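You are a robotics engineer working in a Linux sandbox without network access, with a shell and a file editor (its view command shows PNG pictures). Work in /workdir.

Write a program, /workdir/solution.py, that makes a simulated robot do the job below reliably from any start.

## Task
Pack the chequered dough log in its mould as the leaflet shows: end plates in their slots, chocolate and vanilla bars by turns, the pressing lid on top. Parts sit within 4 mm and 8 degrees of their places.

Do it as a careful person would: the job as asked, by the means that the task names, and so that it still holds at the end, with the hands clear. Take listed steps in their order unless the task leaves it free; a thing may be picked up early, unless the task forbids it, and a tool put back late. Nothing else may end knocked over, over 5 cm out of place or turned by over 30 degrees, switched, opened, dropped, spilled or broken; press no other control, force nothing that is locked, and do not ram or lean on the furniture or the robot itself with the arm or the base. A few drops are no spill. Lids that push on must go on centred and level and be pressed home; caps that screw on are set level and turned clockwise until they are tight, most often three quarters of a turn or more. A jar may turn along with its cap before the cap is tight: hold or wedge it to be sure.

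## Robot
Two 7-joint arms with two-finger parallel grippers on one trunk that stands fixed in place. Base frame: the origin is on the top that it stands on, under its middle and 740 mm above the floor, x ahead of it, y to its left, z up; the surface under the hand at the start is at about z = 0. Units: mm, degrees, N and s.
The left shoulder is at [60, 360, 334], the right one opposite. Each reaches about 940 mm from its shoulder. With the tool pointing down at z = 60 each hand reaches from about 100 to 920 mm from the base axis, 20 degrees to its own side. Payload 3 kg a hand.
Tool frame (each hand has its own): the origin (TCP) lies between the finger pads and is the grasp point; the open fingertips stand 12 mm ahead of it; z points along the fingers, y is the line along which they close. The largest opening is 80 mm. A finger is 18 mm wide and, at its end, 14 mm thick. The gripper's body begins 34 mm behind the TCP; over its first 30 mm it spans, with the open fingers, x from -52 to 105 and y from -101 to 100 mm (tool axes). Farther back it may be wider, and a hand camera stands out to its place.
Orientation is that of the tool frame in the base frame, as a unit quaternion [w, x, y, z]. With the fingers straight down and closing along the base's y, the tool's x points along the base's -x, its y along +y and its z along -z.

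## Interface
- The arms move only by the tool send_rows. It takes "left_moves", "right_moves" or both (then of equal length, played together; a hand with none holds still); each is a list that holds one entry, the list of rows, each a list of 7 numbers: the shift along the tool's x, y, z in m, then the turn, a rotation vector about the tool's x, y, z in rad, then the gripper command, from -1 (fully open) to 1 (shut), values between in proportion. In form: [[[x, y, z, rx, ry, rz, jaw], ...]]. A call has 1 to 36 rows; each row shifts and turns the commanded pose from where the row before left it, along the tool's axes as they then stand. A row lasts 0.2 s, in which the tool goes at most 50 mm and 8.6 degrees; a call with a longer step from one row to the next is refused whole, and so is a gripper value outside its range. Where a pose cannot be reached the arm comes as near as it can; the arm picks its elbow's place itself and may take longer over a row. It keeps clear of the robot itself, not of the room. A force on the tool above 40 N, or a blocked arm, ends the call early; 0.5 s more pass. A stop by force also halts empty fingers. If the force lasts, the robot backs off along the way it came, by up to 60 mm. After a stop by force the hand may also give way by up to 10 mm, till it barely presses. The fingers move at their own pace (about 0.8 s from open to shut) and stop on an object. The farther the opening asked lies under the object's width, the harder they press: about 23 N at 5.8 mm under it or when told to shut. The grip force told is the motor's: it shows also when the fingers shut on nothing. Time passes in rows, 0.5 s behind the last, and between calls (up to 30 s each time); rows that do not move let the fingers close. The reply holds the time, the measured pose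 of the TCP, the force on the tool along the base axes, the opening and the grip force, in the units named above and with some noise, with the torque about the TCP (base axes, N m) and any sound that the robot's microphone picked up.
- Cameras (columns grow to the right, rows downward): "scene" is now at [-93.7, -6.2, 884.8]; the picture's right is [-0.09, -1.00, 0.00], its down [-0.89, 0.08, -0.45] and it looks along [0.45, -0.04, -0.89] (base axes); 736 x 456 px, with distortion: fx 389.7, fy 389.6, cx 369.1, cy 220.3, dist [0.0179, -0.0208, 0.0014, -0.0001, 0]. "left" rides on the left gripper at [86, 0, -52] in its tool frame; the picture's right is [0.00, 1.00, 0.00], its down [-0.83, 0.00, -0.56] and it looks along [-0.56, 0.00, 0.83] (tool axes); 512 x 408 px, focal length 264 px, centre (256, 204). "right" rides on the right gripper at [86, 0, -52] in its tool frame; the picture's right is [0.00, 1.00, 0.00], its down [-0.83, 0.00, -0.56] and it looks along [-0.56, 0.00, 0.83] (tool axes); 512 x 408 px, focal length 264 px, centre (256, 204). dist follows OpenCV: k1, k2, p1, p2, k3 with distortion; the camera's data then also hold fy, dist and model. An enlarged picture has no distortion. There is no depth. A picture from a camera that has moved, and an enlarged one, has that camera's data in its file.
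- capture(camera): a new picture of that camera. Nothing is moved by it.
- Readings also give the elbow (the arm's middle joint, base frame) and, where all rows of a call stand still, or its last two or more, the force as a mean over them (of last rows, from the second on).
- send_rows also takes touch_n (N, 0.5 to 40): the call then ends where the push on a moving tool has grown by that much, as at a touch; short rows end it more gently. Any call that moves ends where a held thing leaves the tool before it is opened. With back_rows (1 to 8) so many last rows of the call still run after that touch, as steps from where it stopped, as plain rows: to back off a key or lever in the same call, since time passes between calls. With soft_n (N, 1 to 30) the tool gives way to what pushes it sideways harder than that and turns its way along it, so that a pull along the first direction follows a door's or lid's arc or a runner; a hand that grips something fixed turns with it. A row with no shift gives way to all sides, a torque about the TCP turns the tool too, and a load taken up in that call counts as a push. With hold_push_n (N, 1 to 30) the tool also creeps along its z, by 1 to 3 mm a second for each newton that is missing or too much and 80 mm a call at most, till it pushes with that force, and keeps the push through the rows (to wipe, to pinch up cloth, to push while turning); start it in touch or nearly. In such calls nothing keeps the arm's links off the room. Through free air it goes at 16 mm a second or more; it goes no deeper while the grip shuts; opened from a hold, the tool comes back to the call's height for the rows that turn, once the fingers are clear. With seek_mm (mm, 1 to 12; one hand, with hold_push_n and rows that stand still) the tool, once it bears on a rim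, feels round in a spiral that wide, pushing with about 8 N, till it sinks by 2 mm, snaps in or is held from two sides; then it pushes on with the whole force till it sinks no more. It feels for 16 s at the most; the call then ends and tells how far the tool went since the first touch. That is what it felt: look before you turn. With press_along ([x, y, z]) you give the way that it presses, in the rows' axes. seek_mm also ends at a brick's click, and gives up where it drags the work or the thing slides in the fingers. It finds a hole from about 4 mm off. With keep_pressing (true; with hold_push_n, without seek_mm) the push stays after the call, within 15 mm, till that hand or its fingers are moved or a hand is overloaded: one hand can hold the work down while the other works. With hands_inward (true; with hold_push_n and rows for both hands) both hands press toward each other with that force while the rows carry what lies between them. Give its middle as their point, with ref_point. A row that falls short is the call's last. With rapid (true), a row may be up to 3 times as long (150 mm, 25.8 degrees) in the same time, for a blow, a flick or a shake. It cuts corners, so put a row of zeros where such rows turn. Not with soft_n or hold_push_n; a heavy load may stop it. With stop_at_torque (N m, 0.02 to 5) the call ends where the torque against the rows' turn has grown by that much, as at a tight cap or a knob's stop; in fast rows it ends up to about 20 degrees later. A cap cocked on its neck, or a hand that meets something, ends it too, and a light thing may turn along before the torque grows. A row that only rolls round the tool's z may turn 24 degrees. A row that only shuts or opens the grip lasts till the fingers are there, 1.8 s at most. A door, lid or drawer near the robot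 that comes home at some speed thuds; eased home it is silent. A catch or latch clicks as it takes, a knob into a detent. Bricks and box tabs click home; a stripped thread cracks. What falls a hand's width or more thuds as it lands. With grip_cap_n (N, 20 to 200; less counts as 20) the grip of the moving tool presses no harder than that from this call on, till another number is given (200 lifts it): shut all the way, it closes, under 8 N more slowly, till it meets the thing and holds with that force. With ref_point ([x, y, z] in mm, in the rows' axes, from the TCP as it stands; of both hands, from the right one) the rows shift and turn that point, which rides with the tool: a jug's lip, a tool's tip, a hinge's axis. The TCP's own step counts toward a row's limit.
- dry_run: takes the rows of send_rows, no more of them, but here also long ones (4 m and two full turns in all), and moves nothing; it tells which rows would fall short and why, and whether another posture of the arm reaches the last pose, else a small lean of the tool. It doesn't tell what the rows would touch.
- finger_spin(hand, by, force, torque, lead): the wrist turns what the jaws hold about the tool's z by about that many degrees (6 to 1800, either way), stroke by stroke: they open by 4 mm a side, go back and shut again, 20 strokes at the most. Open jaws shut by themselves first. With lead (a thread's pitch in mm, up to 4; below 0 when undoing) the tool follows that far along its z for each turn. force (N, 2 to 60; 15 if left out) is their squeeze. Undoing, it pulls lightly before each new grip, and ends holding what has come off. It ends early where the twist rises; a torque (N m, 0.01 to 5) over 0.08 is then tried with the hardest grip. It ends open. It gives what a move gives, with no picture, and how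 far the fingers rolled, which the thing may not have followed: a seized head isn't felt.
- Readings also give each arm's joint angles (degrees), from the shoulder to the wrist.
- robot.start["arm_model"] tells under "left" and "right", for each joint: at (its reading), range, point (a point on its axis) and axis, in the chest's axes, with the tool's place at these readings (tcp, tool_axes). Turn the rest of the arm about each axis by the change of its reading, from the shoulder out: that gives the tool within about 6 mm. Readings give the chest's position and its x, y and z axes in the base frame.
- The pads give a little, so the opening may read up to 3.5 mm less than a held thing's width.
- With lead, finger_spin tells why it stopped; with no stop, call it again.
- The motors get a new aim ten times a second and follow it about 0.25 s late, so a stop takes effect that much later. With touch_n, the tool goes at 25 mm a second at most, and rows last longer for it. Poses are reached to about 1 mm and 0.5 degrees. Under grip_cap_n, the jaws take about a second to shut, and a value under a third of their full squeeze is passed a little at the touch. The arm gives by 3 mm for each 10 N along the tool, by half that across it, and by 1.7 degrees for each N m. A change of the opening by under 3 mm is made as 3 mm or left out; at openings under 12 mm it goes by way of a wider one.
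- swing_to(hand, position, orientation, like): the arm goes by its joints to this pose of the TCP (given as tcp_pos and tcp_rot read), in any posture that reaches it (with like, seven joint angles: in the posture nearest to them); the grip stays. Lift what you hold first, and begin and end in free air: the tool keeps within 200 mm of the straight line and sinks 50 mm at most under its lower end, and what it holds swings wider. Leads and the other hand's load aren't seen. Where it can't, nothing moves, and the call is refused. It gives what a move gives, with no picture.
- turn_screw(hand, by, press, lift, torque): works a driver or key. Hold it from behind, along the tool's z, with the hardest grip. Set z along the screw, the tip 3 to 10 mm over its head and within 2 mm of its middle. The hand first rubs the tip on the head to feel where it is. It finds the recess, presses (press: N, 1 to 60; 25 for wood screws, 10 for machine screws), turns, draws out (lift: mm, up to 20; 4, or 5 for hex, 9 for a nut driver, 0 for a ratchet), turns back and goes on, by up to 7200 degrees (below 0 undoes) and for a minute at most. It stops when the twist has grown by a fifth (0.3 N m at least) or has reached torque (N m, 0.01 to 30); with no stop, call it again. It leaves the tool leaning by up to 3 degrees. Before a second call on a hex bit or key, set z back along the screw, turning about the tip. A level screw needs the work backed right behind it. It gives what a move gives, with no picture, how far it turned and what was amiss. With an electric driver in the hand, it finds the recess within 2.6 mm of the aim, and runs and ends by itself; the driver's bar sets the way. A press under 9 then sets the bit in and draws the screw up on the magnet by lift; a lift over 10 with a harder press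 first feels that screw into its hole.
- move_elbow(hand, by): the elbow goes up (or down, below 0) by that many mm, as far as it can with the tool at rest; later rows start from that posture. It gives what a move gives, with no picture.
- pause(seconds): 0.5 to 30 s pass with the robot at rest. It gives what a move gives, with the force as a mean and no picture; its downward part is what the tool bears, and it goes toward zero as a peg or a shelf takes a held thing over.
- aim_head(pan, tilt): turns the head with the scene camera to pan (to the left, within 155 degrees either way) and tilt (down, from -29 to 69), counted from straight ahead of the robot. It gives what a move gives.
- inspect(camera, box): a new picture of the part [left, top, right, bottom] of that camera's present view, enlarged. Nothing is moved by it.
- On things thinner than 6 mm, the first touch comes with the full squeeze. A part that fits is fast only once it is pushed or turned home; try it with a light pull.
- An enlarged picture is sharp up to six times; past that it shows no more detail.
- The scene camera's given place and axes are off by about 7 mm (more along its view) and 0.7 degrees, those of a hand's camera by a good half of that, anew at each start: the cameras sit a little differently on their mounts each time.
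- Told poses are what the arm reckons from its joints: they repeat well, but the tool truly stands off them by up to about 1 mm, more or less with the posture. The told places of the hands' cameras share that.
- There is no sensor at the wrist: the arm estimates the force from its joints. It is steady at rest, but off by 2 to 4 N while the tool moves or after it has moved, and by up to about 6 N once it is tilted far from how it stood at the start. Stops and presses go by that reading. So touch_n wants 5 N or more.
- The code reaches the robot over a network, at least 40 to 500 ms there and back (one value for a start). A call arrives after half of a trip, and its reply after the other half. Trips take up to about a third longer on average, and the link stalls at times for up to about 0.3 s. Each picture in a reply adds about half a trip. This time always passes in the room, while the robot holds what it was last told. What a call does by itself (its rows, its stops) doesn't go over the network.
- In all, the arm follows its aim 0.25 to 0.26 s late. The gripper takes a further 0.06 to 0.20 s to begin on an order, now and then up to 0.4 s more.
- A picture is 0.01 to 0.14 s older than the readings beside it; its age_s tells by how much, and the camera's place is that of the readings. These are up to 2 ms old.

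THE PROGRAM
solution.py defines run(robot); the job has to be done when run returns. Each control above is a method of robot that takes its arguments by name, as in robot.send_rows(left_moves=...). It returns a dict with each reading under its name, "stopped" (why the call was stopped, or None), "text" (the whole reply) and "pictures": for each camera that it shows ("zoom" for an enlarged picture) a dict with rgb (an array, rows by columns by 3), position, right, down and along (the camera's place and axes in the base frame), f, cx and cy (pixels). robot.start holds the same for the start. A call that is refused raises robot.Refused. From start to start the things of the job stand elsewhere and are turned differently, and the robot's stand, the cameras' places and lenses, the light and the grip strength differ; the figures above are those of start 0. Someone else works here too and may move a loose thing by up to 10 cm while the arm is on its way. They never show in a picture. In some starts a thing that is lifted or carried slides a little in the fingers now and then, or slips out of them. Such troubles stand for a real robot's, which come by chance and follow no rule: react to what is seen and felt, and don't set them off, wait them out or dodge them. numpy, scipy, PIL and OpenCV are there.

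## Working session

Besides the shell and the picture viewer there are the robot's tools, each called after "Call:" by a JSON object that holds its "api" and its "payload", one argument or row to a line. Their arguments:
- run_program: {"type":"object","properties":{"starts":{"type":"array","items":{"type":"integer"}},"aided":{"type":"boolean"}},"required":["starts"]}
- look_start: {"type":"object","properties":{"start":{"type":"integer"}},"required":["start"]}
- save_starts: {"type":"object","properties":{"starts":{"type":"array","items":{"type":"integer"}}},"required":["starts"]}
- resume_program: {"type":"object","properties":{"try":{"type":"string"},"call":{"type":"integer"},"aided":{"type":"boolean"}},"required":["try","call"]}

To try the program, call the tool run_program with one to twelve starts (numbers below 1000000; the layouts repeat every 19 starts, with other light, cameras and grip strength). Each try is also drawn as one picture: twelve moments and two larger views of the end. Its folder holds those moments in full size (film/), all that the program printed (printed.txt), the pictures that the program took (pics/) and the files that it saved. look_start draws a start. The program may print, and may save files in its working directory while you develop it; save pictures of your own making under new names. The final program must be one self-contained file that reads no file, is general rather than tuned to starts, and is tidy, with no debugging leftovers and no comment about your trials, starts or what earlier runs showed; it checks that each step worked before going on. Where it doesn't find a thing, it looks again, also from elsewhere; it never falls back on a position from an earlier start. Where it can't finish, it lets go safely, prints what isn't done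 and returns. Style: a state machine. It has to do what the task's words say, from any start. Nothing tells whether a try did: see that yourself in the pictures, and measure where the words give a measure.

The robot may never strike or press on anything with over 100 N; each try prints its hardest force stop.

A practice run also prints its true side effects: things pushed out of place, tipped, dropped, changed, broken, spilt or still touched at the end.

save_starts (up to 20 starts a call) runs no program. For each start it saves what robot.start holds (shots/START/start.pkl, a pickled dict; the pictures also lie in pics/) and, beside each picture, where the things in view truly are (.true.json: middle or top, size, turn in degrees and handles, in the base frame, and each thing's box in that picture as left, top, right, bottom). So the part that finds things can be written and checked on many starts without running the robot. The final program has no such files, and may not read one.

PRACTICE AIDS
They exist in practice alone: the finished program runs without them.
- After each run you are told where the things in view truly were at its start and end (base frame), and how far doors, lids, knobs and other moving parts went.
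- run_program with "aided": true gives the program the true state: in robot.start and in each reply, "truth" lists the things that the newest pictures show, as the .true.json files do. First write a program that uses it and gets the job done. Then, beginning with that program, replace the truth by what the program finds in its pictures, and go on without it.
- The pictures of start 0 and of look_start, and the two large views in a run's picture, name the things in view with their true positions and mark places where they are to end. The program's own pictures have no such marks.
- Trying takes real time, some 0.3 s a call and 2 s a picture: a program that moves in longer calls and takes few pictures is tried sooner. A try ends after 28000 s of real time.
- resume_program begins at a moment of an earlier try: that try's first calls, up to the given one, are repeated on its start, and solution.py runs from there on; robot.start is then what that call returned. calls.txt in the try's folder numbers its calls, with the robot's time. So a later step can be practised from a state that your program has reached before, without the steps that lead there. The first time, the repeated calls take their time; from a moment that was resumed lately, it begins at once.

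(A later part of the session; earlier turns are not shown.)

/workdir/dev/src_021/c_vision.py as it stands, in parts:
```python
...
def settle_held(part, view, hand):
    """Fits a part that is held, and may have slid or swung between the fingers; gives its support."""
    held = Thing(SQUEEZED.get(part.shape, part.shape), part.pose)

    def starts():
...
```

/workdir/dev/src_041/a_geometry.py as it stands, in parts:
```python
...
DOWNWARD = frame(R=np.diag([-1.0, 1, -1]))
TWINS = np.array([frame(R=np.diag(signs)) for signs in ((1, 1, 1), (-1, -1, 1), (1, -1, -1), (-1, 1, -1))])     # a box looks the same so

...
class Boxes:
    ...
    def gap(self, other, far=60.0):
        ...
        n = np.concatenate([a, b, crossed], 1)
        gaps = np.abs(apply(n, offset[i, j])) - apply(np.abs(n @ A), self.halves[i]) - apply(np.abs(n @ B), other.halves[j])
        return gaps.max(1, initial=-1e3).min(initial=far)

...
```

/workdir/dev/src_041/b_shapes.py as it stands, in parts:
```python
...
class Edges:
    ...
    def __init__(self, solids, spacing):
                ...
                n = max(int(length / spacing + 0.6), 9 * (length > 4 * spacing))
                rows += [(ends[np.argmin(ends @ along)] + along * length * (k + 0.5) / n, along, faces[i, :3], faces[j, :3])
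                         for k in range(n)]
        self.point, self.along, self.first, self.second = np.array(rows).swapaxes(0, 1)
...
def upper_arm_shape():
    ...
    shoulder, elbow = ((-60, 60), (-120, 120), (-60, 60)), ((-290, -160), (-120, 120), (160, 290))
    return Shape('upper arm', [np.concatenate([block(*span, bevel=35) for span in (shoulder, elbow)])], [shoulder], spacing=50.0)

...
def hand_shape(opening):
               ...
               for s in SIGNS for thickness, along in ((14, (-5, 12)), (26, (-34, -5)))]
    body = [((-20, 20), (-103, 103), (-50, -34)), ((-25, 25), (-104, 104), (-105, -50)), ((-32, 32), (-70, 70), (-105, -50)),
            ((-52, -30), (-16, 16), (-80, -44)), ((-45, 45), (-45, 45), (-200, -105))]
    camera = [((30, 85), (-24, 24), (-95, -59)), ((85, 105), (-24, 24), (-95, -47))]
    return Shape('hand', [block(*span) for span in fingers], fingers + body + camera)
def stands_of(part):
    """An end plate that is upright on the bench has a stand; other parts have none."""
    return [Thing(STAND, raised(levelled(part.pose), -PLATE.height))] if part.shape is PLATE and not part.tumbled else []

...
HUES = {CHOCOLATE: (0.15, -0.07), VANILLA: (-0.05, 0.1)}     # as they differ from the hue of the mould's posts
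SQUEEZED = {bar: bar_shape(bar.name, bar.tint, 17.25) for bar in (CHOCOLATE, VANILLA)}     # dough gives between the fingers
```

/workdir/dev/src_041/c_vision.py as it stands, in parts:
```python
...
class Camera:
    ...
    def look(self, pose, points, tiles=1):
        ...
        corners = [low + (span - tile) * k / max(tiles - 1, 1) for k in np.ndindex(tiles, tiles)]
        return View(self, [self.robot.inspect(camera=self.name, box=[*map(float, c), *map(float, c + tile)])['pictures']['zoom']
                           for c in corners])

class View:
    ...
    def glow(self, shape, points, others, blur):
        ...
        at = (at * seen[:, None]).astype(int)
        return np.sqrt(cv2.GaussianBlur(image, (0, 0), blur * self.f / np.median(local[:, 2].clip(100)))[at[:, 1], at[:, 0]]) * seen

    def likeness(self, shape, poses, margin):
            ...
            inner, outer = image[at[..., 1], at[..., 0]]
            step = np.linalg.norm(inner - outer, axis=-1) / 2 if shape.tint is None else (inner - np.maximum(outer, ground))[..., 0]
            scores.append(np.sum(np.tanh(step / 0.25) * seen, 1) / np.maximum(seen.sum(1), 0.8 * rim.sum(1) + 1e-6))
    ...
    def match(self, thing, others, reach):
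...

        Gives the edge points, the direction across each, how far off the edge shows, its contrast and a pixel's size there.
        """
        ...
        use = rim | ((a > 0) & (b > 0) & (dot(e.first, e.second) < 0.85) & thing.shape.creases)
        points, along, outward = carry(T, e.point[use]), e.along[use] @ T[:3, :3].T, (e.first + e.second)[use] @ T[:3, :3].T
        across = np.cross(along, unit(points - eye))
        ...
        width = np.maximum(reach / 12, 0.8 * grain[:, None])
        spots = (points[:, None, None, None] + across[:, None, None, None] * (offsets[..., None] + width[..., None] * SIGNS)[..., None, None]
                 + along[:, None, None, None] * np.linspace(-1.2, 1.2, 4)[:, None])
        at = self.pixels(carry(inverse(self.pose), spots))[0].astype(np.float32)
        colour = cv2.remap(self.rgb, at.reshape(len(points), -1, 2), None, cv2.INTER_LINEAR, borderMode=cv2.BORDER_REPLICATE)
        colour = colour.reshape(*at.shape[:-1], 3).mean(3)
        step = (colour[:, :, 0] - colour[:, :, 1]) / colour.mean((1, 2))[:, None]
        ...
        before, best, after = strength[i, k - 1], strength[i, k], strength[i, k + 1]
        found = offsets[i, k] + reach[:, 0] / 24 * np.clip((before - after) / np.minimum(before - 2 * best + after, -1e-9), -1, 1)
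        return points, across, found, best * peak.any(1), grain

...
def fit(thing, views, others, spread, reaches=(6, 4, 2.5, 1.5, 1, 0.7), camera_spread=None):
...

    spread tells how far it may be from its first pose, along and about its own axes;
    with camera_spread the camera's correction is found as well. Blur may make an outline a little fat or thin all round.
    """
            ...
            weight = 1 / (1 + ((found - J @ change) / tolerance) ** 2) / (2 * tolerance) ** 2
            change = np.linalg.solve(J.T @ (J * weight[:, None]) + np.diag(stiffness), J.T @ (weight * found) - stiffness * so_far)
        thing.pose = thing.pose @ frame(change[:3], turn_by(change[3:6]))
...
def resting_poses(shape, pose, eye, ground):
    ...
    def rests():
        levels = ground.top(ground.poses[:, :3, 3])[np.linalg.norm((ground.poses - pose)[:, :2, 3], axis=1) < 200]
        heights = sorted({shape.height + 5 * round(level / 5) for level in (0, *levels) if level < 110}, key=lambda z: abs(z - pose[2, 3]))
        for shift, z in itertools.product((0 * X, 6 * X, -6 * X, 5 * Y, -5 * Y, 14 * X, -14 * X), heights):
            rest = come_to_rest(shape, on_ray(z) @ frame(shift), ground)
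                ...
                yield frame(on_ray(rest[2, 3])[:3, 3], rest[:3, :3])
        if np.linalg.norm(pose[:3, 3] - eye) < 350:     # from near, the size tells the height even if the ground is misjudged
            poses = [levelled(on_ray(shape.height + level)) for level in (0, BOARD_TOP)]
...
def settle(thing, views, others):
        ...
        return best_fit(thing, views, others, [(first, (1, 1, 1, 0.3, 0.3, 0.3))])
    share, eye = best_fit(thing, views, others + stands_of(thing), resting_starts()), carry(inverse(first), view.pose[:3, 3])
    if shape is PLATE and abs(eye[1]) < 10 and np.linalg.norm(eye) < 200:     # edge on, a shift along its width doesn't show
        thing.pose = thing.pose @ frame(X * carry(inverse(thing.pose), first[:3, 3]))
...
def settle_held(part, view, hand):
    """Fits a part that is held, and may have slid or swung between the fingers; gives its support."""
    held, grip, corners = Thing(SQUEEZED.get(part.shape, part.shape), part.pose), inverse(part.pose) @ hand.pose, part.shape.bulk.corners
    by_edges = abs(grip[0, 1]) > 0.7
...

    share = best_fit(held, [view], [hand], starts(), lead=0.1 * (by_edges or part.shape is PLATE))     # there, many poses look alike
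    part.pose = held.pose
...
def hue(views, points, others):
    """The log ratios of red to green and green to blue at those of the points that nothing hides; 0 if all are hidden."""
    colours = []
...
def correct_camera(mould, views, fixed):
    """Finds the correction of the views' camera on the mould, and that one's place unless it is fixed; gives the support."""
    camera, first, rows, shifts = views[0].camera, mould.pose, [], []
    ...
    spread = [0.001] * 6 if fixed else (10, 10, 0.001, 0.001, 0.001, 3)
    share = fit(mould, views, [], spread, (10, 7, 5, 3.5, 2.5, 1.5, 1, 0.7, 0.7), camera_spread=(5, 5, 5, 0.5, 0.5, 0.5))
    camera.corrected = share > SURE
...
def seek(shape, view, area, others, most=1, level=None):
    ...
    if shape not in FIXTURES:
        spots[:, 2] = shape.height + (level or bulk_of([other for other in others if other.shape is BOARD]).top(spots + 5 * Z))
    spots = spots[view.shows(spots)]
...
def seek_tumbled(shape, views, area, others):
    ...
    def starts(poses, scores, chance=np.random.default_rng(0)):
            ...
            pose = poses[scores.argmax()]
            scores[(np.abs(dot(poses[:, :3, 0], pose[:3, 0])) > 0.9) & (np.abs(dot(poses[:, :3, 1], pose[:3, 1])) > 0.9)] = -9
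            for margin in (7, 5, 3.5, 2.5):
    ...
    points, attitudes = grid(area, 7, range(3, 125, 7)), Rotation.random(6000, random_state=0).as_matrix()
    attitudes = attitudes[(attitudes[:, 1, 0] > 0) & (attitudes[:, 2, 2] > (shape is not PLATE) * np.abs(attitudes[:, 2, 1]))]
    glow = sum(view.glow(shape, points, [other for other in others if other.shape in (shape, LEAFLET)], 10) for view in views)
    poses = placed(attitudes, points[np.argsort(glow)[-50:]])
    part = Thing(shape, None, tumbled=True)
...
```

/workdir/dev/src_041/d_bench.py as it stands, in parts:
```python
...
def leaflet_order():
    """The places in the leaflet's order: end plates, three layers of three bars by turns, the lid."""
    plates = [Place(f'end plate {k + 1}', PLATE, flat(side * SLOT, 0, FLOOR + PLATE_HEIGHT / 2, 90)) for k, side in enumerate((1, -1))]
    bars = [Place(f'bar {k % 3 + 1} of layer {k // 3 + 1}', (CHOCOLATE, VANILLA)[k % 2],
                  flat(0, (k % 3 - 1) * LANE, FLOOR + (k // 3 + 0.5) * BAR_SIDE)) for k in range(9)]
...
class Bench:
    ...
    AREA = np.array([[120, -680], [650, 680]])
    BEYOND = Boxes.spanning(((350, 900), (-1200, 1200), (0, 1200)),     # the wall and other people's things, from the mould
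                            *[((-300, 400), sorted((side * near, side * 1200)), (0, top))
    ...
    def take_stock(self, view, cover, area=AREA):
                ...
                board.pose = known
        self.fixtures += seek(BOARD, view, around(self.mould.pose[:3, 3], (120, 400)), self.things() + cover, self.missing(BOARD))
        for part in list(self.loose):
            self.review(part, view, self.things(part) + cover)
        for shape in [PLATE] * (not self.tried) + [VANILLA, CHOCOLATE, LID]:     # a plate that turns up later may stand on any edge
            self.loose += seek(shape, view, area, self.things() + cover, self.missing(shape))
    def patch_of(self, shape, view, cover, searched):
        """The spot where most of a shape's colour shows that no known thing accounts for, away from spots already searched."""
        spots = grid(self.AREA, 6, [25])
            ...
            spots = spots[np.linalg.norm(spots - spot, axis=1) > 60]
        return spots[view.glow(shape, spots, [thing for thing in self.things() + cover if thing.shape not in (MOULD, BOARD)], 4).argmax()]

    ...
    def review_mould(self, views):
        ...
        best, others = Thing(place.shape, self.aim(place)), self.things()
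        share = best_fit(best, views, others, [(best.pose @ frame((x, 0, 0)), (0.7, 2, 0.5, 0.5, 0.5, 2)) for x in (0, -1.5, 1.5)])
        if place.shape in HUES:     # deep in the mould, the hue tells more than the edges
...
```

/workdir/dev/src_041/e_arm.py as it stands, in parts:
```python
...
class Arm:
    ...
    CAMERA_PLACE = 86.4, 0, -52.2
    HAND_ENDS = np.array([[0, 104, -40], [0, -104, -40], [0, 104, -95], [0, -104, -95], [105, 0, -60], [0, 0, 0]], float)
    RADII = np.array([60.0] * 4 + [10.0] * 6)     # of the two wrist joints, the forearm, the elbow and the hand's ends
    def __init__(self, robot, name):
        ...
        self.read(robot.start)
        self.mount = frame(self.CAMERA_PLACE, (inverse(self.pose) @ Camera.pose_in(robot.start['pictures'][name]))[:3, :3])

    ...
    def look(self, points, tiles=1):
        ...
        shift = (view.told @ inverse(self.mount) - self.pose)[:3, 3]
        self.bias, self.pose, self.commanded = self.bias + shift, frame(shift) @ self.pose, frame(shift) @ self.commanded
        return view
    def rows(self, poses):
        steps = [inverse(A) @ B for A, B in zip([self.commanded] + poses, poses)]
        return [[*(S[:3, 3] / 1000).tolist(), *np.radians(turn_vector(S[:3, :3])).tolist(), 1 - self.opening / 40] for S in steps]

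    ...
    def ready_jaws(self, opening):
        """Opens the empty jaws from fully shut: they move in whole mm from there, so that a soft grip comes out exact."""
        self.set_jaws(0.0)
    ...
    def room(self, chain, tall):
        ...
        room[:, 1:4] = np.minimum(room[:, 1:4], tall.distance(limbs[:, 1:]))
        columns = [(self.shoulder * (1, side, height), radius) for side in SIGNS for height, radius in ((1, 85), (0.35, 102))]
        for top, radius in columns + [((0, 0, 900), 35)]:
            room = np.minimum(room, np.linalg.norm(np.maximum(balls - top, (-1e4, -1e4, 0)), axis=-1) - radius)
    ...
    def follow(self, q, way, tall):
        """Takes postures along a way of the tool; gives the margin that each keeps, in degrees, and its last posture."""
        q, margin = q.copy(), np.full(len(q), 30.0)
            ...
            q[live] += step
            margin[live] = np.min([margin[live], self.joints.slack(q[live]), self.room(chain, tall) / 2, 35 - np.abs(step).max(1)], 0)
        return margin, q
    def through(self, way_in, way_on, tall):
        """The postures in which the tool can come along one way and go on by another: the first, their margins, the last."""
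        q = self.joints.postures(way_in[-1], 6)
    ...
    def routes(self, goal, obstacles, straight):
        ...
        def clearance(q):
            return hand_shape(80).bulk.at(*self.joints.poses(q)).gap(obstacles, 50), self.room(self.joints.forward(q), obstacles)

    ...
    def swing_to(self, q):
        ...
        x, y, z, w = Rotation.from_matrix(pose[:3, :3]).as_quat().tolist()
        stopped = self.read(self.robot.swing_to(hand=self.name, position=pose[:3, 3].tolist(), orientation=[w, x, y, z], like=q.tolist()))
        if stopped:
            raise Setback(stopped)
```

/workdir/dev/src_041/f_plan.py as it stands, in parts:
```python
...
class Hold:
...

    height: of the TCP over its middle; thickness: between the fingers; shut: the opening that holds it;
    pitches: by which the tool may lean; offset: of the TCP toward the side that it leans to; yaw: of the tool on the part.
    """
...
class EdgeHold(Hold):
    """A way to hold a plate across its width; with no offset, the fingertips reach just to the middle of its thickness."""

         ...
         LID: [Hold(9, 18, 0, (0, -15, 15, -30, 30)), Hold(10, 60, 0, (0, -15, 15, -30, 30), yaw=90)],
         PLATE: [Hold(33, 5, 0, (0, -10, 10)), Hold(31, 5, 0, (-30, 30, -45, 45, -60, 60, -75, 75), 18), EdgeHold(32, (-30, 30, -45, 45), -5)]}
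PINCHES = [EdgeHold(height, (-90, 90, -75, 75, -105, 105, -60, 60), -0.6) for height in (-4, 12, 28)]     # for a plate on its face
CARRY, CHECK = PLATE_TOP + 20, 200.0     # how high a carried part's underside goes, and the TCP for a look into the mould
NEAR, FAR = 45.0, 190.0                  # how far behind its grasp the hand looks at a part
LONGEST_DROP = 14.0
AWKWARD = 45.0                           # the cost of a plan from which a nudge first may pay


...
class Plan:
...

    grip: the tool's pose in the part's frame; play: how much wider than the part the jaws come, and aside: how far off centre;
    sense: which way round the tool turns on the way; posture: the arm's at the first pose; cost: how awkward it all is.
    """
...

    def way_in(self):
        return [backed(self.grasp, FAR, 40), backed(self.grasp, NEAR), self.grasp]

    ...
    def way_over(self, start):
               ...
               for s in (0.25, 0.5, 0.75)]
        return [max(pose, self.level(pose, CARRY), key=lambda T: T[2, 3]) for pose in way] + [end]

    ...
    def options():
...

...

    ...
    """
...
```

```bash
cd /workdir; cat > dev/tidy1.py <<'EOF'
exec(open('dev/ed.py').read())
A,B,C,D,E,F,G=['src/'+n+'.py' for n in 'a_geometry b_shapes c_vision d_bench e_arm f_plan g_job'.split()]
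sub(A,"""TWINS = np.array([frame(R=np.diag(signs)) for signs in ((1, 1, 1), (-1, -1, 1), (1, -1, -1), (-1, 1, -1))])     # a box looks the same so""",
"""TWINS = np.array([frame(R=np.diag(signs))     # the turns after which a box looks the same
                  for signs in ((1, 1, 1), (-1, -1, 1), (1, -1, -1), (-1, 1, -1))])""")
sub(A,"""        gaps = np.abs(apply(n, offset[i, j])) - apply(np.abs(n @ A), self.halves[i]) - apply(np.abs(n @ B), other.halves[j])
        return gaps.max(1, initial=-1e3).min(initial=far)""",
"""        extent = apply(np.abs(n @ A), self.halves[i]) + apply(np.abs(n @ B), other.halves[j])
        return (np.abs(apply(n, offset[i, j])) - extent).max(1, initial=-1e3).min(initial=far)""")
sub(B,"""                rows += [(ends[np.argmin(ends @ along)] + along * length * (k + 0.5) / n, along, faces[i, :3], faces[j, :3])
                         for k in range(n)]""",
"""                points = [ends[np.argmin(ends @ along)] + along * length * (k + 0.5) / n for k in range(n)]
                rows += [(point, along, faces[i, :3], faces[j, :3]) for point in points]""")
sub(B,"""    return Shape('upper arm', [np.concatenate([block(*span, bevel=35) for span in (shoulder, elbow)])], [shoulder], spacing=50.0)""",
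"""    solid = np.concatenate([block(*span, bevel=35) for span in (shoulder, elbow)])
    return Shape('upper arm', [solid], [shoulder], spacing=50.0)""")
sub(B,"""    body = [((-20, 20), (-103, 103), (-50, -34)), ((-25, 25), (-104, 104), (-105, -50)), ((-32, 32), (-70, 70), (-105, -50)),
            ((-52, -30), (-16, 16), (-80, -44)), ((-45, 45), (-45, 45), (-200, -105))]""",
"""    body = [((-20, 20), (-103, 103), (-50, -34)), ((-25, 25), (-104, 104), (-105, -50)),
            ((-32, 32), (-70, 70), (-105, -50)), ((-52, -30), (-16, 16), (-80, -44)),
            ((-45, 45), (-45, 45), (-200, -105))]""")
sub(B,"""    return [Thing(STAND, raised(levelled(part.pose), -PLATE.height))] if part.shape is PLATE and not part.tumbled else []""",
"""    upright = part.shape is PLATE and not part.tumbled
    return [Thing(STAND, raised(levelled(part.pose), -PLATE.height))] if upright else []""")
sub(B,"""for bar in (CHOCOLATE, VANILLA)}     # dough gives between the fingers""","""for bar in HUES}     # dough gives between the fingers""")
sub(C,"""        return View(self, [self.robot.inspect(camera=self.name, box=[*map(float, c), *map(float, c + tile)])['pictures']['zoom']
                           for c in corners])""",
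"""        replies = [self.robot.inspect(camera=self.name, box=[*map(float, c), *map(float, c + tile)]) for c in corners]
        return View(self, [reply['pictures']['zoom'] for reply in replies])""")
sub(C,"""        return np.sqrt(cv2.GaussianBlur(image, (0, 0), blur * self.f / np.median(local[:, 2].clip(100)))[at[:, 1], at[:, 0]]) * seen""",
"""        image = cv2.GaussianBlur(image, (0, 0), blur * self.f / np.median(local[:, 2].clip(100)))
        return np.sqrt(image[at[:, 1], at[:, 0]]) * seen""")
sub(C,"""            step = np.linalg.norm(inner - outer, axis=-1) / 2 if shape.tint is None else (inner - np.maximum(outer, ground))[..., 0]""",
"""            if shape.tint is None:
                step = np.linalg.norm(inner - outer, axis=-1) / 2
            else:
                step = (inner - np.maximum(outer, ground))[..., 0]""")
sub(C,"""Gives the edge points, the direction across each, how far off the edge shows, its contrast and a pixel's size there.""",
"""Gives the edge points and for each the direction across, how far off it shows, its contrast and a pixel's size.""")
sub(C,"""        points, along, outward = carry(T, e.point[use]), e.along[use] @ T[:3, :3].T, (e.first + e.second)[use] @ T[:3, :3].T""",
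"""        points, along = carry(T, e.point[use]), e.along[use] @ T[:3, :3].T
        outward = (e.first + e.second)[use] @ T[:3, :3].T""")
sub(C,"""        spots = (points[:, None, None, None] + across[:, None, None, None] * (offsets[..., None] + width[..., None] * SIGNS)[..., None, None]
""","""        sides = offsets[..., None] + width[..., None] * SIGNS
        spots = (points[:, None, None, None] + across[:, None, None, None] * sides[..., None, None]
""")
sub(C,"""        colour = cv2.remap(self.rgb, at.reshape(len(points), -1, 2), None, cv2.INTER_LINEAR, borderMode=cv2.BORDER_REPLICATE)""",
"""        colour = cv2.remap(self.rgb, at.reshape(len(points), -1, 2), None, cv2.INTER_LINEAR,
                           borderMode=cv2.BORDER_REPLICATE)""")
sub(C,"""        found = offsets[i, k] + reach[:, 0] / 24 * np.clip((before - after) / np.minimum(before - 2 * best + after, -1e-9), -1, 1)
        return points, across, found, best""",
"""        fraction = np.clip((before - after) / np.minimum(before - 2 * best + after, -1e-9), -1, 1)
        return points, across, offsets[i, k] + reach[:, 0] / 24 * fraction, best""")
sub(C,"""    spread tells how far it may be from its first pose, along and about its own axes;
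    with camera_spread the camera's correction is found as well. Blur may make an outline a little fat or thin all round.""",
"""    spread tells how far it may be from its first pose, along and about its own axes; with camera_spread the camera's
    correction is found as well. Blur may make an outline a little fat or thin all round.""")
sub(C,"""            change = np.linalg.solve(J.T @ (J * weight[:, None]) + np.diag(stiffness), J.T @ (weight * found) - stiffness * so_far)""",
"""            pull = J.T @ (weight * found) - stiffness * so_far
            change = np.linalg.solve(J.T @ (J * weight[:, None]) + np.diag(stiffness), pull)""")
sub(C,"""        heights = sorted({shape.height + 5 * round(level / 5) for level in (0, *levels) if level < 110}, key=lambda z: abs(z - pose[2, 3]))""",
"""        heights = sorted({shape.height + 5 * round(level / 5) for level in (0, *levels) if level < 110},
                         key=lambda z: abs(z - pose[2, 3]))""")
sub(C,"""# from near, the size tells the height even if the ground is misjudged""","""# from near, the size tells the height whatever the ground""")
sub(C,"""    share, eye = best_fit(thing, views, others + stands_of(thing), resting_starts()), carry(inverse(first), view.pose[:3, 3])
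    if shape is PLATE and abs(eye[1]) < 10 and np.linalg.norm(eye) < 200:     # edge on, a shift along its width doesn't show""",
"""    share = best_fit(thing, views, others + stands_of(thing), resting_starts())
    eye = carry(inverse(first), view.pose[:3, 3])
    if shape is PLATE and abs(eye[1]) < 10 and np.linalg.norm(eye) < 200:     # edge on, a shift along it doesn't show""")
sub(C,"""    held, grip, corners = Thing(SQUEEZED.get(part.shape, part.shape), part.pose), inverse(part.pose) @ hand.pose, part.shape.bulk.corners""",
"""    held = Thing(SQUEEZED.get(part.shape, part.shape), part.pose)
    grip, corners = inverse(part.pose) @ hand.pose, part.shape.bulk.corners""")
sub(C,"""    share = best_fit(held, [view], [hand], starts(), lead=0.1 * (by_edges or part.shape is PLATE))     # there, many poses look alike""",
"""    poses_look_alike = by_edges or part.shape is PLATE
    share = best_fit(held, [view], [hand], starts(), lead=0.1 * poses_look_alike)""")
sub(C,"""The log ratios of red to green and green to blue at those of the points that nothing hides; 0 if all are hidden.""",
"""The log ratios of red to green and green to blue at the points that nothing hides; 0 if all are hidden.""")
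sub(C,"""Finds the correction of the views' camera on the mould, and that one's place unless it is fixed; gives the support.""",
"""Finds the correction of the views' camera, and the mould's place unless that is fixed; gives the support.""")
sub(C,"""    share = fit(mould, views, [], spread, (10, 7, 5, 3.5, 2.5, 1.5, 1, 0.7, 0.7), camera_spread=(5, 5, 5, 0.5, 0.5, 0.5))""",
"""    share = fit(mould, views, [], spread, (10, 7, 5, 3.5, 2.5, 1.5, 1, 0.7, 0.7), camera_spread=[5] * 3 + [0.5] * 3)""")
sub(C,"""        spots[:, 2] = shape.height + (level or bulk_of([other for other in others if other.shape is BOARD]).top(spots + 5 * Z))""",
"""        boards = bulk_of([other for other in others if other.shape is BOARD])
        spots[:, 2] = shape.height + (level or boards.top(spots + 5 * Z))""")
sub(C,"""            scores[(np.abs(dot(poses[:, :3, 0], pose[:3, 0])) > 0.9) & (np.abs(dot(poses[:, :3, 1], pose[:3, 1])) > 0.9)] = -9""",
"""            scores[(np.abs(np.sum(poses[:, :3, :2] * pose[:3, :2], 1)) > 0.9).all(1)] = -9""")
sub(C,"""    attitudes = attitudes[(attitudes[:, 1, 0] > 0) & (attitudes[:, 2, 2] > (shape is not PLATE) * np.abs(attitudes[:, 2, 1]))]
    glow = sum(view.glow(shape, points, [other for other in others if other.shape in (shape, LEAFLET)], 10) for view in views)
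    poses = placed(attitudes, points[np.argsort(glow)[-50:]])""",
"""    distinct = (attitudes[:, 1, 0] > 0) & (attitudes[:, 2, 2] > (shape is not PLATE) * np.abs(attitudes[:, 2, 1]))
    alike = [other for other in others if other.shape in (shape, LEAFLET)]
    glow = sum(view.glow(shape, points, alike, 10) for view in views)
    poses = placed(attitudes[distinct], points[np.argsort(glow)[-50:]])""")
sub(D,"""    plates = [Place(f'end plate {k + 1}', PLATE, flat(side * SLOT, 0, FLOOR + PLATE_HEIGHT / 2, 90)) for k, side in enumerate((1, -1))]""",
"""    plates = [Place(f'end plate {k + 1}', PLATE, flat(side * SLOT, 0, FLOOR + PLATE_HEIGHT / 2, 90))
              for k, side in enumerate((1, -1))]""")
sub(D,"""    BEYOND = Boxes.spanning(((350, 900), (-1200, 1200), (0, 1200)),     # the wall and other people's things, from the mould""",
"""    # where the wall and other people's things begin, as reckoned from the mould
    BEYOND = Boxes.spanning(((350, 900), (-1200, 1200), (0, 1200)),""")
sub(D,"""        self.fixtures += seek(BOARD, view, around(self.mould.pose[:3, 3], (120, 400)), self.things() + cover, self.missing(BOARD))""",
"""        beside_mould = around(self.mould.pose[:3, 3], (120, 400))
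        self.fixtures += seek(BOARD, view, beside_mould, self.things() + cover, self.missing(BOARD))""")
sub(D,"""        for shape in [PLATE] * (not self.tried) + [VANILLA, CHOCOLATE, LID]:     # a plate that turns up later may stand on any edge""",
"""        untouched = not self.tried     # a plate that turns up later may stand on any edge, and has to be examined
        for shape in [PLATE] * untouched + [VANILLA, CHOCOLATE, LID]:""")
sub(D,"""The spot where most of a shape's colour shows that no known thing accounts for, away from spots already searched.""",
"""The spot not yet searched where most of a shape's colour shows that no known thing accounts for.""")
sub(D,"""        return spots[view.glow(shape, spots, [thing for thing in self.things() + cover if thing.shape not in (MOULD, BOARD)], 4).argmax()]""",
"""        known = [thing for thing in self.things() + cover if thing.shape not in (MOULD, BOARD)]
        return spots[view.glow(shape, spots, known, 4).argmax()]""")
sub(D,"""        share = best_fit(best, views, others, [(best.pose @ frame((x, 0, 0)), (0.7, 2, 0.5, 0.5, 0.5, 2)) for x in (0, -1.5, 1.5)])""",
"""        starts = [(best.pose @ frame((x, 0, 0)), (0.7, 2, 0.5, 0.5, 0.5, 2)) for x in (0, -1.5, 1.5)]
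        share = best_fit(best, views, others, starts)""")
sub(E,"""np.array([[0, 104, -40], [0, -104, -40], [0, 104, -95], [0, -104, -95], [105, 0, -60], [0, 0, 0]], float)""",
"""np.array([(0, 104, -40), (0, -104, -40), (0, 104, -95), (0, -104, -95), (105, 0, -60), (0, 0, 0.0)])""")
sub(E,"""        self.mount = frame(self.CAMERA_PLACE, (inverse(self.pose) @ Camera.pose_in(robot.start['pictures'][name]))[:3, :3])""",
"""        told_mount = inverse(self.pose) @ Camera.pose_in(robot.start['pictures'][name])
        self.mount = frame(self.CAMERA_PLACE, told_mount[:3, :3])""")
sub(E,"""        self.bias, self.pose, self.commanded = self.bias + shift, frame(shift) @ self.pose, frame(shift) @ self.commanded""",
"""        self.bias = self.bias + shift
        self.pose, self.commanded = frame(shift) @ self.pose, frame(shift) @ self.commanded""")
sub(E,"""        steps = [inverse(A) @ B for A, B in zip([self.commanded] + poses, poses)]
        return [[*(S[:3, 3] / 1000).tolist(), *np.radians(turn_vector(S[:3, :3])).tolist(), 1 - self.opening / 40] for S in steps]""",
"""        steps, jaw = [inverse(A) @ B for A, B in zip([self.commanded] + poses, poses)], 1 - self.opening / 40
        return [[*(S[:3, 3] / 1000).tolist(), *np.radians(turn_vector(S[:3, :3])).tolist(), jaw] for S in steps]""")
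sub(E,"""Opens the empty jaws from fully shut: they move in whole mm from there, so that a soft grip comes out exact.""",
"""Opens the empty jaws from fully shut: they move in whole mm from there, so a soft grip comes out exact.""")
sub(E,"""        columns = [(self.shoulder * (1, side, height), radius) for side in SIGNS for height, radius in ((1, 85), (0.35, 102))]""",
"""        columns = [(self.shoulder * (1, side, height), radius)
                   for side in SIGNS for height, radius in ((1, 85), (0.35, 102))]""")
sub(E,"""Takes postures along a way of the tool; gives the margin that each keeps, in degrees, and its last posture.""",
"""Takes postures along a way of the tool; gives the margin that each keeps, in degrees, and how it ends.""")
sub(E,"""            margin[live] = np.min([margin[live], self.joints.slack(q[live]), self.room(chain, tall) / 2, 35 - np.abs(step).max(1)], 0)""",
"""            margins = self.joints.slack(q[live]), self.room(chain, tall) / 2, 35 - np.abs(step).max(1)
            margin[live] = np.min([margin[live], *margins], 0)""")
sub(E,"""The postures in which the tool can come along one way and go on by another: the first, their margins, the last.""",
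"""The first postures, margins and last postures with which the tool can come one way and go on by another.""")
sub(E,"""            return hand_shape(80).bulk.at(*self.joints.poses(q)).gap(obstacles, 50), self.room(self.joints.forward(q), obstacles)""",
"""            hands = hand_shape(80).bulk.at(*self.joints.poses(q))
            return hands.gap(obstacles, 50), self.room(self.joints.forward(q), obstacles)""")
sub(E,"""        stopped = self.read(self.robot.swing_to(hand=self.name, position=pose[:3, 3].tolist(), orientation=[w, x, y, z], like=q.tolist()))
        if stopped:
            raise Setback(stopped)""",
"""        target = {'position': pose[:3, 3].tolist(), 'orientation': [w, x, y, z], 'like': q.tolist()}
        stopped = self.read(self.robot.swing_to(hand=self.name, **target))
        if stopped:
            raise Setback(stopped)""")
sub(F,"""    height: of the TCP over its middle; thickness: between the fingers; shut: the opening that holds it;
    pitches: by which the tool may lean; offset: of the TCP toward the side that it leans to; yaw: of the tool on the part.""",
"""    height: of the TCP over its middle; thickness: between the fingers; shut: the opening that holds it; pitches: by
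    which the tool may lean; offset: of the TCP toward the side that it leans to; yaw: of the tool on the part.""")
sub(F,"""A way to hold a plate across its width; with no offset, the fingertips reach just to the middle of its thickness.""",
"""A way to hold a plate across its width; with no offset, the fingertips reach to the middle of its thickness.""")
sub(F,"""75), 18), EdgeHold(32, (-30, 30, -45, 45), -5)]}
PINCHES = [EdgeHold(height, (-90, 90, -75, 75, -105, 105, -60, 60), -0.6) for height in (-4, 12, 28)]     # for a plate on its face
CARRY, CHECK = PLATE_TOP + 20, 200.0     # how high a carried part's underside goes, and the TCP for a look into the mould
""","""75), 18),
                 EdgeHold(32, (-30, 30, -45, 45), -5)]}
PINCHES = [EdgeHold(height, (-90, 90, -75, 75, -105, 105, -60, 60), -0.6)     # for a plate that lies on its face
           for height in (-4, 12, 28)]
CARRY = PLATE_TOP + 20                   # how high a carried part's underside goes
CHECK = 200.0                            # how high the TCP is for a look into the mould
""")
sub(F,"""    grip: the tool's pose in the part's frame; play: how much wider than the part the jaws come, and aside: how far off centre;
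    sense: which way round the tool turns on the way; posture: the arm's at the first pose; cost: how awkward it all is.""",
"""    grip: the tool's pose in the part's frame; play: how much wider than the part the jaws come, and aside: how far off
    centre; sense: which way round the tool turns on the way; posture: the arm's at first; cost: how awkward it all is.""")
sub(F,"""Chooses the seat's twin, sense and posture; gives what they cost in drop and joint margins, infinite if none will do.""",
"""Chooses the seat's twin, the sense and the posture; gives what they cost, infinite if none will do.""")
sub(F,"""                        yield max(min(map(lean_of, seat @ TWINS @ grip)), lean - 20) / 2 + stretch / 40 + 15 * bench.tried[manner], manner, arm, part, hold, grip""",
"""                        lean = max(min(map(lean_of, seat @ TWINS @ grip)), lean - 20)
                        yield lean / 2 + stretch / 40 + 15 * bench.tried[manner], manner, arm, part, hold, grip""")
sub(F,"""heading, length: of the shove; yaw, lean: of the tool against it; rise: of the fingertips over the middle of the part's side.""",
"""heading, length: of the shove; yaw, lean: of the tool against it; rise: of the fingertips over the part's middle.""")
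sub(F,"""        start = flat(*(side - 22 * way), angle_about(Z, X, way)) @ frame(R=turn_by(self.lean) @ turn(Z, self.yaw)) @ backed(DOWNWARD, 12)""",
"""        attitude = frame(R=turn_by(self.lean) @ turn(Z, self.yaw)) @ backed(DOWNWARD, 12)
        start = flat(*(side - 22 * way), angle_about(Z, X, way)) @ attitude""")
sub(F,"""swing: by which the bar first turns about its trailing end; length: by which it then goes along itself, toward heading.""",
"""swing: by which the bar first turns about its trailing end; length: by which it then goes along itself.""")
sub(F,"""        self.swing, self.grip = swing, frame(46 * heading + abs(lean[0]) / 4 * Z, turn(X, lean[0])) @ self.HOLD.grip(yaw // 180, lean[1])""",
"""        self.swing, (roll, pitch) = swing, lean
        self.grip = frame(46 * heading + abs(roll) / 4 * Z, turn(X, roll)) @ self.HOLD.grip(yaw // 180, pitch)""")
sub(F,"""        return [self.way_in()[-1], *[raised(T, self.rise) for T in (*poses @ self.grip, release)], release, backed(release, 25)]""",
"""        lifted = [raised(T, self.rise) for T in (*poses @ self.grip, release)]
        return [self.way_in()[-1], *lifted, release, backed(release, 25)]""")
sub(F,"""        pose = frame((*(ahead - pose)[:2, 3], 0)) @ frame(pose[:3, 3], turn(Z, yaw_of(ahead) - yaw_of(pose)) @ pose[:3, :3])""",
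"""        pose = frame((*ahead[:2, 3], pose[2, 3]), turn(Z, yaw_of(ahead) - yaw_of(pose)) @ pose[:3, :3])""")
sub(F,"""For each push and drag that a part has room for: how cramped it would then lie, where, and the ways to go about it.""",
"""For each push and drag that a part has room for: how cramped it would then lie, where, and the ways to do it.""")
sub(F,"""    obstacles, hold = bench.bulk(part), HOLDS[part.shape][0]
    kinds = [(pushes, 3, choice) for choice in itertools.product((X, -X, Y, -Y), (40, 70, 100, 170, 250)) if part.shape is not PLATE]
    kinds += [(drags, 13, choice) for choice in itertools.product((X, -X), (0, 50, 100), (0, -30, 30, -55, 55)) if hold is BAR_HOLD]""",
"""    obstacles, hold, kinds = bench.bulk(part), HOLDS[part.shape][0], []
    if part.shape is not PLATE:
        kinds += [(pushes, 3, choice) for choice in itertools.product((X, -X, Y, -Y), (40, 70, 100, 170, 250))]
    if hold is BAR_HOLD:
        kinds += [(drags, 13, choice) for choice in itertools.product((X, -X), (0, 50, 100), (0, -30, 30, -55, 55))]""")
sub(F,"""    best, weighed = None, 0
    for cramped, end, part, manners in sorted((option for part in parts for option in nudges(bench, arms, part)), key=lambda o: o[0]):""",
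"""    best, weighed, options = None, 0, [option for part in parts for option in nudges(bench, arms, part)]
    for cramped, end, part, manners in sorted(options, key=lambda option: option[0]):""")
sub(G,"""        way, views = [flat(*spot[:2], height, yaw + by) @ DOWNWARD for height, by in ((220, -80), (160, 0), (170, 80))], []
        self.stand(arm, *way)
""","""        way = [flat(*spot[:2], height, yaw + by) @ DOWNWARD for height, by in ((220, -80), (160, 0), (170, 80))]
        self.stand(arm, *way)
        views = []
""")
sub(G,"""            bench.fixtures += seek(LEAFLET, view, np.array([[380, -500], [720, 500]]), found + cover, bench.missing(LEAFLET))""",
"""            behind = np.array([[380, -500], [720, 500]])
            bench.fixtures += seek(LEAFLET, view, behind, found + cover, bench.missing(LEAFLET))""")
sub(G,"""        if 'left the tool' in (arm.try_move(*way, touch_n=7) or '') and arm.holds:     # a bar that rolls in the fingers sets this off
""","""        stopped = arm.try_move(*way, touch_n=7) or ''
        if 'left the tool' in stopped and arm.holds:     # the bar has only rolled in the fingers
""")
sub(G,"""            arm.try_move(backed(arm.pose, 25), at_height(backed(arm.pose, 25), max(arm.pose[2, 3] + 25, CHECK)), step=12)""",
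"""            back = backed(arm.pose, 25)
            arm.try_move(back, at_height(back, max(arm.pose[2, 3] + 25, CHECK)), step=12)""")
sub(G,"""        reached = int(np.argmin([np.linalg.norm((pose - arm.pose)[:2, 3]) + apart(pose, arm.pose)[1] for pose in way[1:]]))
        arm.move(*[max(pose, plan.level(pose, CARRY), key=lambda T: T[2, 3]) for pose in way[reached + 1:0:-1]], step=22)""",
"""        reached = np.argmin([np.linalg.norm((pose - arm.pose)[:2, 3]) + apart(pose, arm.pose)[1] for pose in way[1:]])
        arm.move(*map(plan.aloft, way[reached + 1:0:-1]), step=22)""")
sub(F,"""        return [max(pose, self.level(pose, CARRY), key=lambda T: T[2, 3]) for pose in way] + [end]""",
"""        return [*map(self.aloft, way), end]""")
sub(F,"""    def way_in(self):
        return [backed(self.grasp, FAR, 40)""",'''    def aloft(self, tool):
        """The tool's pose at carrying height, unless it is higher already."""
        return max(tool, self.level(tool, CARRY), key=lambda T: T[2, 3])

    def way_in(self):
        return [backed(self.grasp, FAR, 40)''')
sub(G,"""    def scene_view(self, pan=0.0):
        self.park()
        self.robot.aim_head(pan=pan, tilt=62.0)""","""    def scene_view(self):
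        self.park()
        self.robot.aim_head(pan=0.0, tilt=62.0)""")
EOF
python dev/tidy1.py; for f in src/*.py; do awk -v f=$(basename $f) 'length($0)>120 {print f":"NR": "$0}' $f; done; cat dev/ed.py
```

```text
def sub(f,a,b):
    f='/workdir/'+f; s=open(f).read(); assert s.count(a)==1,(f,s.count(a),a); open(f,'w').write(s.replace(a,b))
```

```bash
cd /workdir; python - <<'EOF'
exec(open('dev/ed.py').read())
G='src/g_job.py'
sub(G,"""            except (Setback, self.robot.Refused) as trouble:
                print(f'setback in {state.__name__}: {trouble}')
                setbacks += 1
                state = None if state == self.finish else self.recover if setbacks < self.MOST_SETBACKS else self.finish
""","""            except Exception as trouble:     # whatever went wrong, the hand must not be left in the midst of it
                print(f'setback in {state.__name__}: {trouble}')
                setbacks += 1
                if state == self.finish:
                    break
                state = self.recover if setbacks < self.MOST_SETBACKS else self.finish
""")
sub(G,"""    def finish(self):
        if self.trail:
            self.put_back()
        self.park()
""",'''    def finish(self):
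        """Sets down what is still held, where it came from or else right below, and takes both hands away."""
        if self.trail:
            try:
                self.put_back()
            except Setback:
                self.plan.arm.try_move(self.plan.level(self.plan.arm.pose, 0), touch_n=7)
                self.let_go(self.plan.arm)
        self.park()
''')
EOF
export OMP_NUM_THREADS=1 OPENBLAS_NUM_THREADS=1; python dev/unused.py; sh build.sh; cat dev/p2.py | head -30; timeout 500 python dev/p2.py 3 2>&1 | tail -15
```

```text
arg reach pitch
arg stroke obstacles
1919 solution.py
exec(open('/workdir/dev/common.py').read())
np.set_printoptions(precision=0)
class Rb: start=pickle.load(open('shots/0/start.pkl','rb'))
arms=[Arm(Rb,h) for h in('right','left')]
def bench_of(i):
    TT=layout(i); b=Bench(); b.mould=[t for t in TT if t.shape is MOULD][0]; b.mould.pose=b.mould.pose@TWINS[1]; b.fixtures=[t for t in TT if t.shape in (LEAFLET,BOARD)]; b.loose=[t for t in TT if t.shape in HOLDS]
    for t in b.loose:
        if 1<t.tilt<45:
            t.pose=min((frame(-d)@come_to_rest(t.shape,frame(d)@t.pose,bulk_of(b.fixtures)) for d in np.array([(x,y,0) for x in range(-4,5,2) for y in range(-4,5,2)],float)),key=lambda p:abs(tilt_of(p)-t.tilt))
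    return b
def pack(b,out):
    for pl in b.open_places():
        S=b.aim(pl)
        for k in range(4):
            p=best_plan(b,arms,b.all_of(pl.shape),S)
            if p and p.cost<45: break
            t0=time.time(); n=best_nudge(b,arms,b.all_of(pl.shape),S,p.cost if p else np.inf)
            if not n: break
            end=slide(n.part,n.track(),b.bulk(n.part),13 if isinstance(n,Drag) else 3)
            out.append(f'{type(n).__name__}({n.part.pose[:2,3]}>{end[:2,3]} {n.arm.name[0]}{n.cost:.0f} s{getattr(n,"swing","")} y{n.yaw} l{n.lean} was {p and round(p.cost)} {time.time()-t0:.0f}s)'); n.part.pose=end
        if p is None:
            out.append('NONE'+str([t.pose[:2,3] for t in b.all_of(pl.shape)])); b.loose.remove(b.all_of(pl.shape)[0])
        else:
            ob=b.bulk(p.part); d=p.drop(ob); g=p.pick_gap(ob)
            out.append(f'{p.arm.name[0]}{p.cost:.0f}'+(f'p{tilt_of(p.grip):.0f}' if tilt_of(p.grip)>1 else '')+(f'd{d:.1f}' if d>9.5 else '')+(f'g{g:.0f}' if g<5 else '')+(f'o{p.opening}' if p.opening!=p.hold.loose else '')); b.take(p.part)
        pl.sits=pl.pose
if __name__=='__main__':
  for i in map(int,sys.argv[1:]):
    b=bench_of(i); out=[]; t0=time.time(); nb=len(b.all_of(BOARD)); pack(b,out)
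    print(i,f'b{nb}',round(time.time()-t0),*out,flush=True)
3 b2 17 r4 r16 l2 l17 l14 l22 r11 r39p20d10.8 l21g5o32 r31p30d11.5 Drag([204. 248.]>[259. 150.] r16 s30 y180 l(0, -15) was None 9s) r11 r8
```

```bash
cd /workdir; sh build.sh final; grep -n "truth\|open(\|import" solution.py
```

```text
1842 solution.py
5:import collections
6:import contextlib
7:import functools
8:import itertools
10:import cv2
11:import numpy as np
12:from scipy.optimize import linprog
13:from scipy.spatial import ConvexHull
14:from scipy.spatial.transform import Rotation
```

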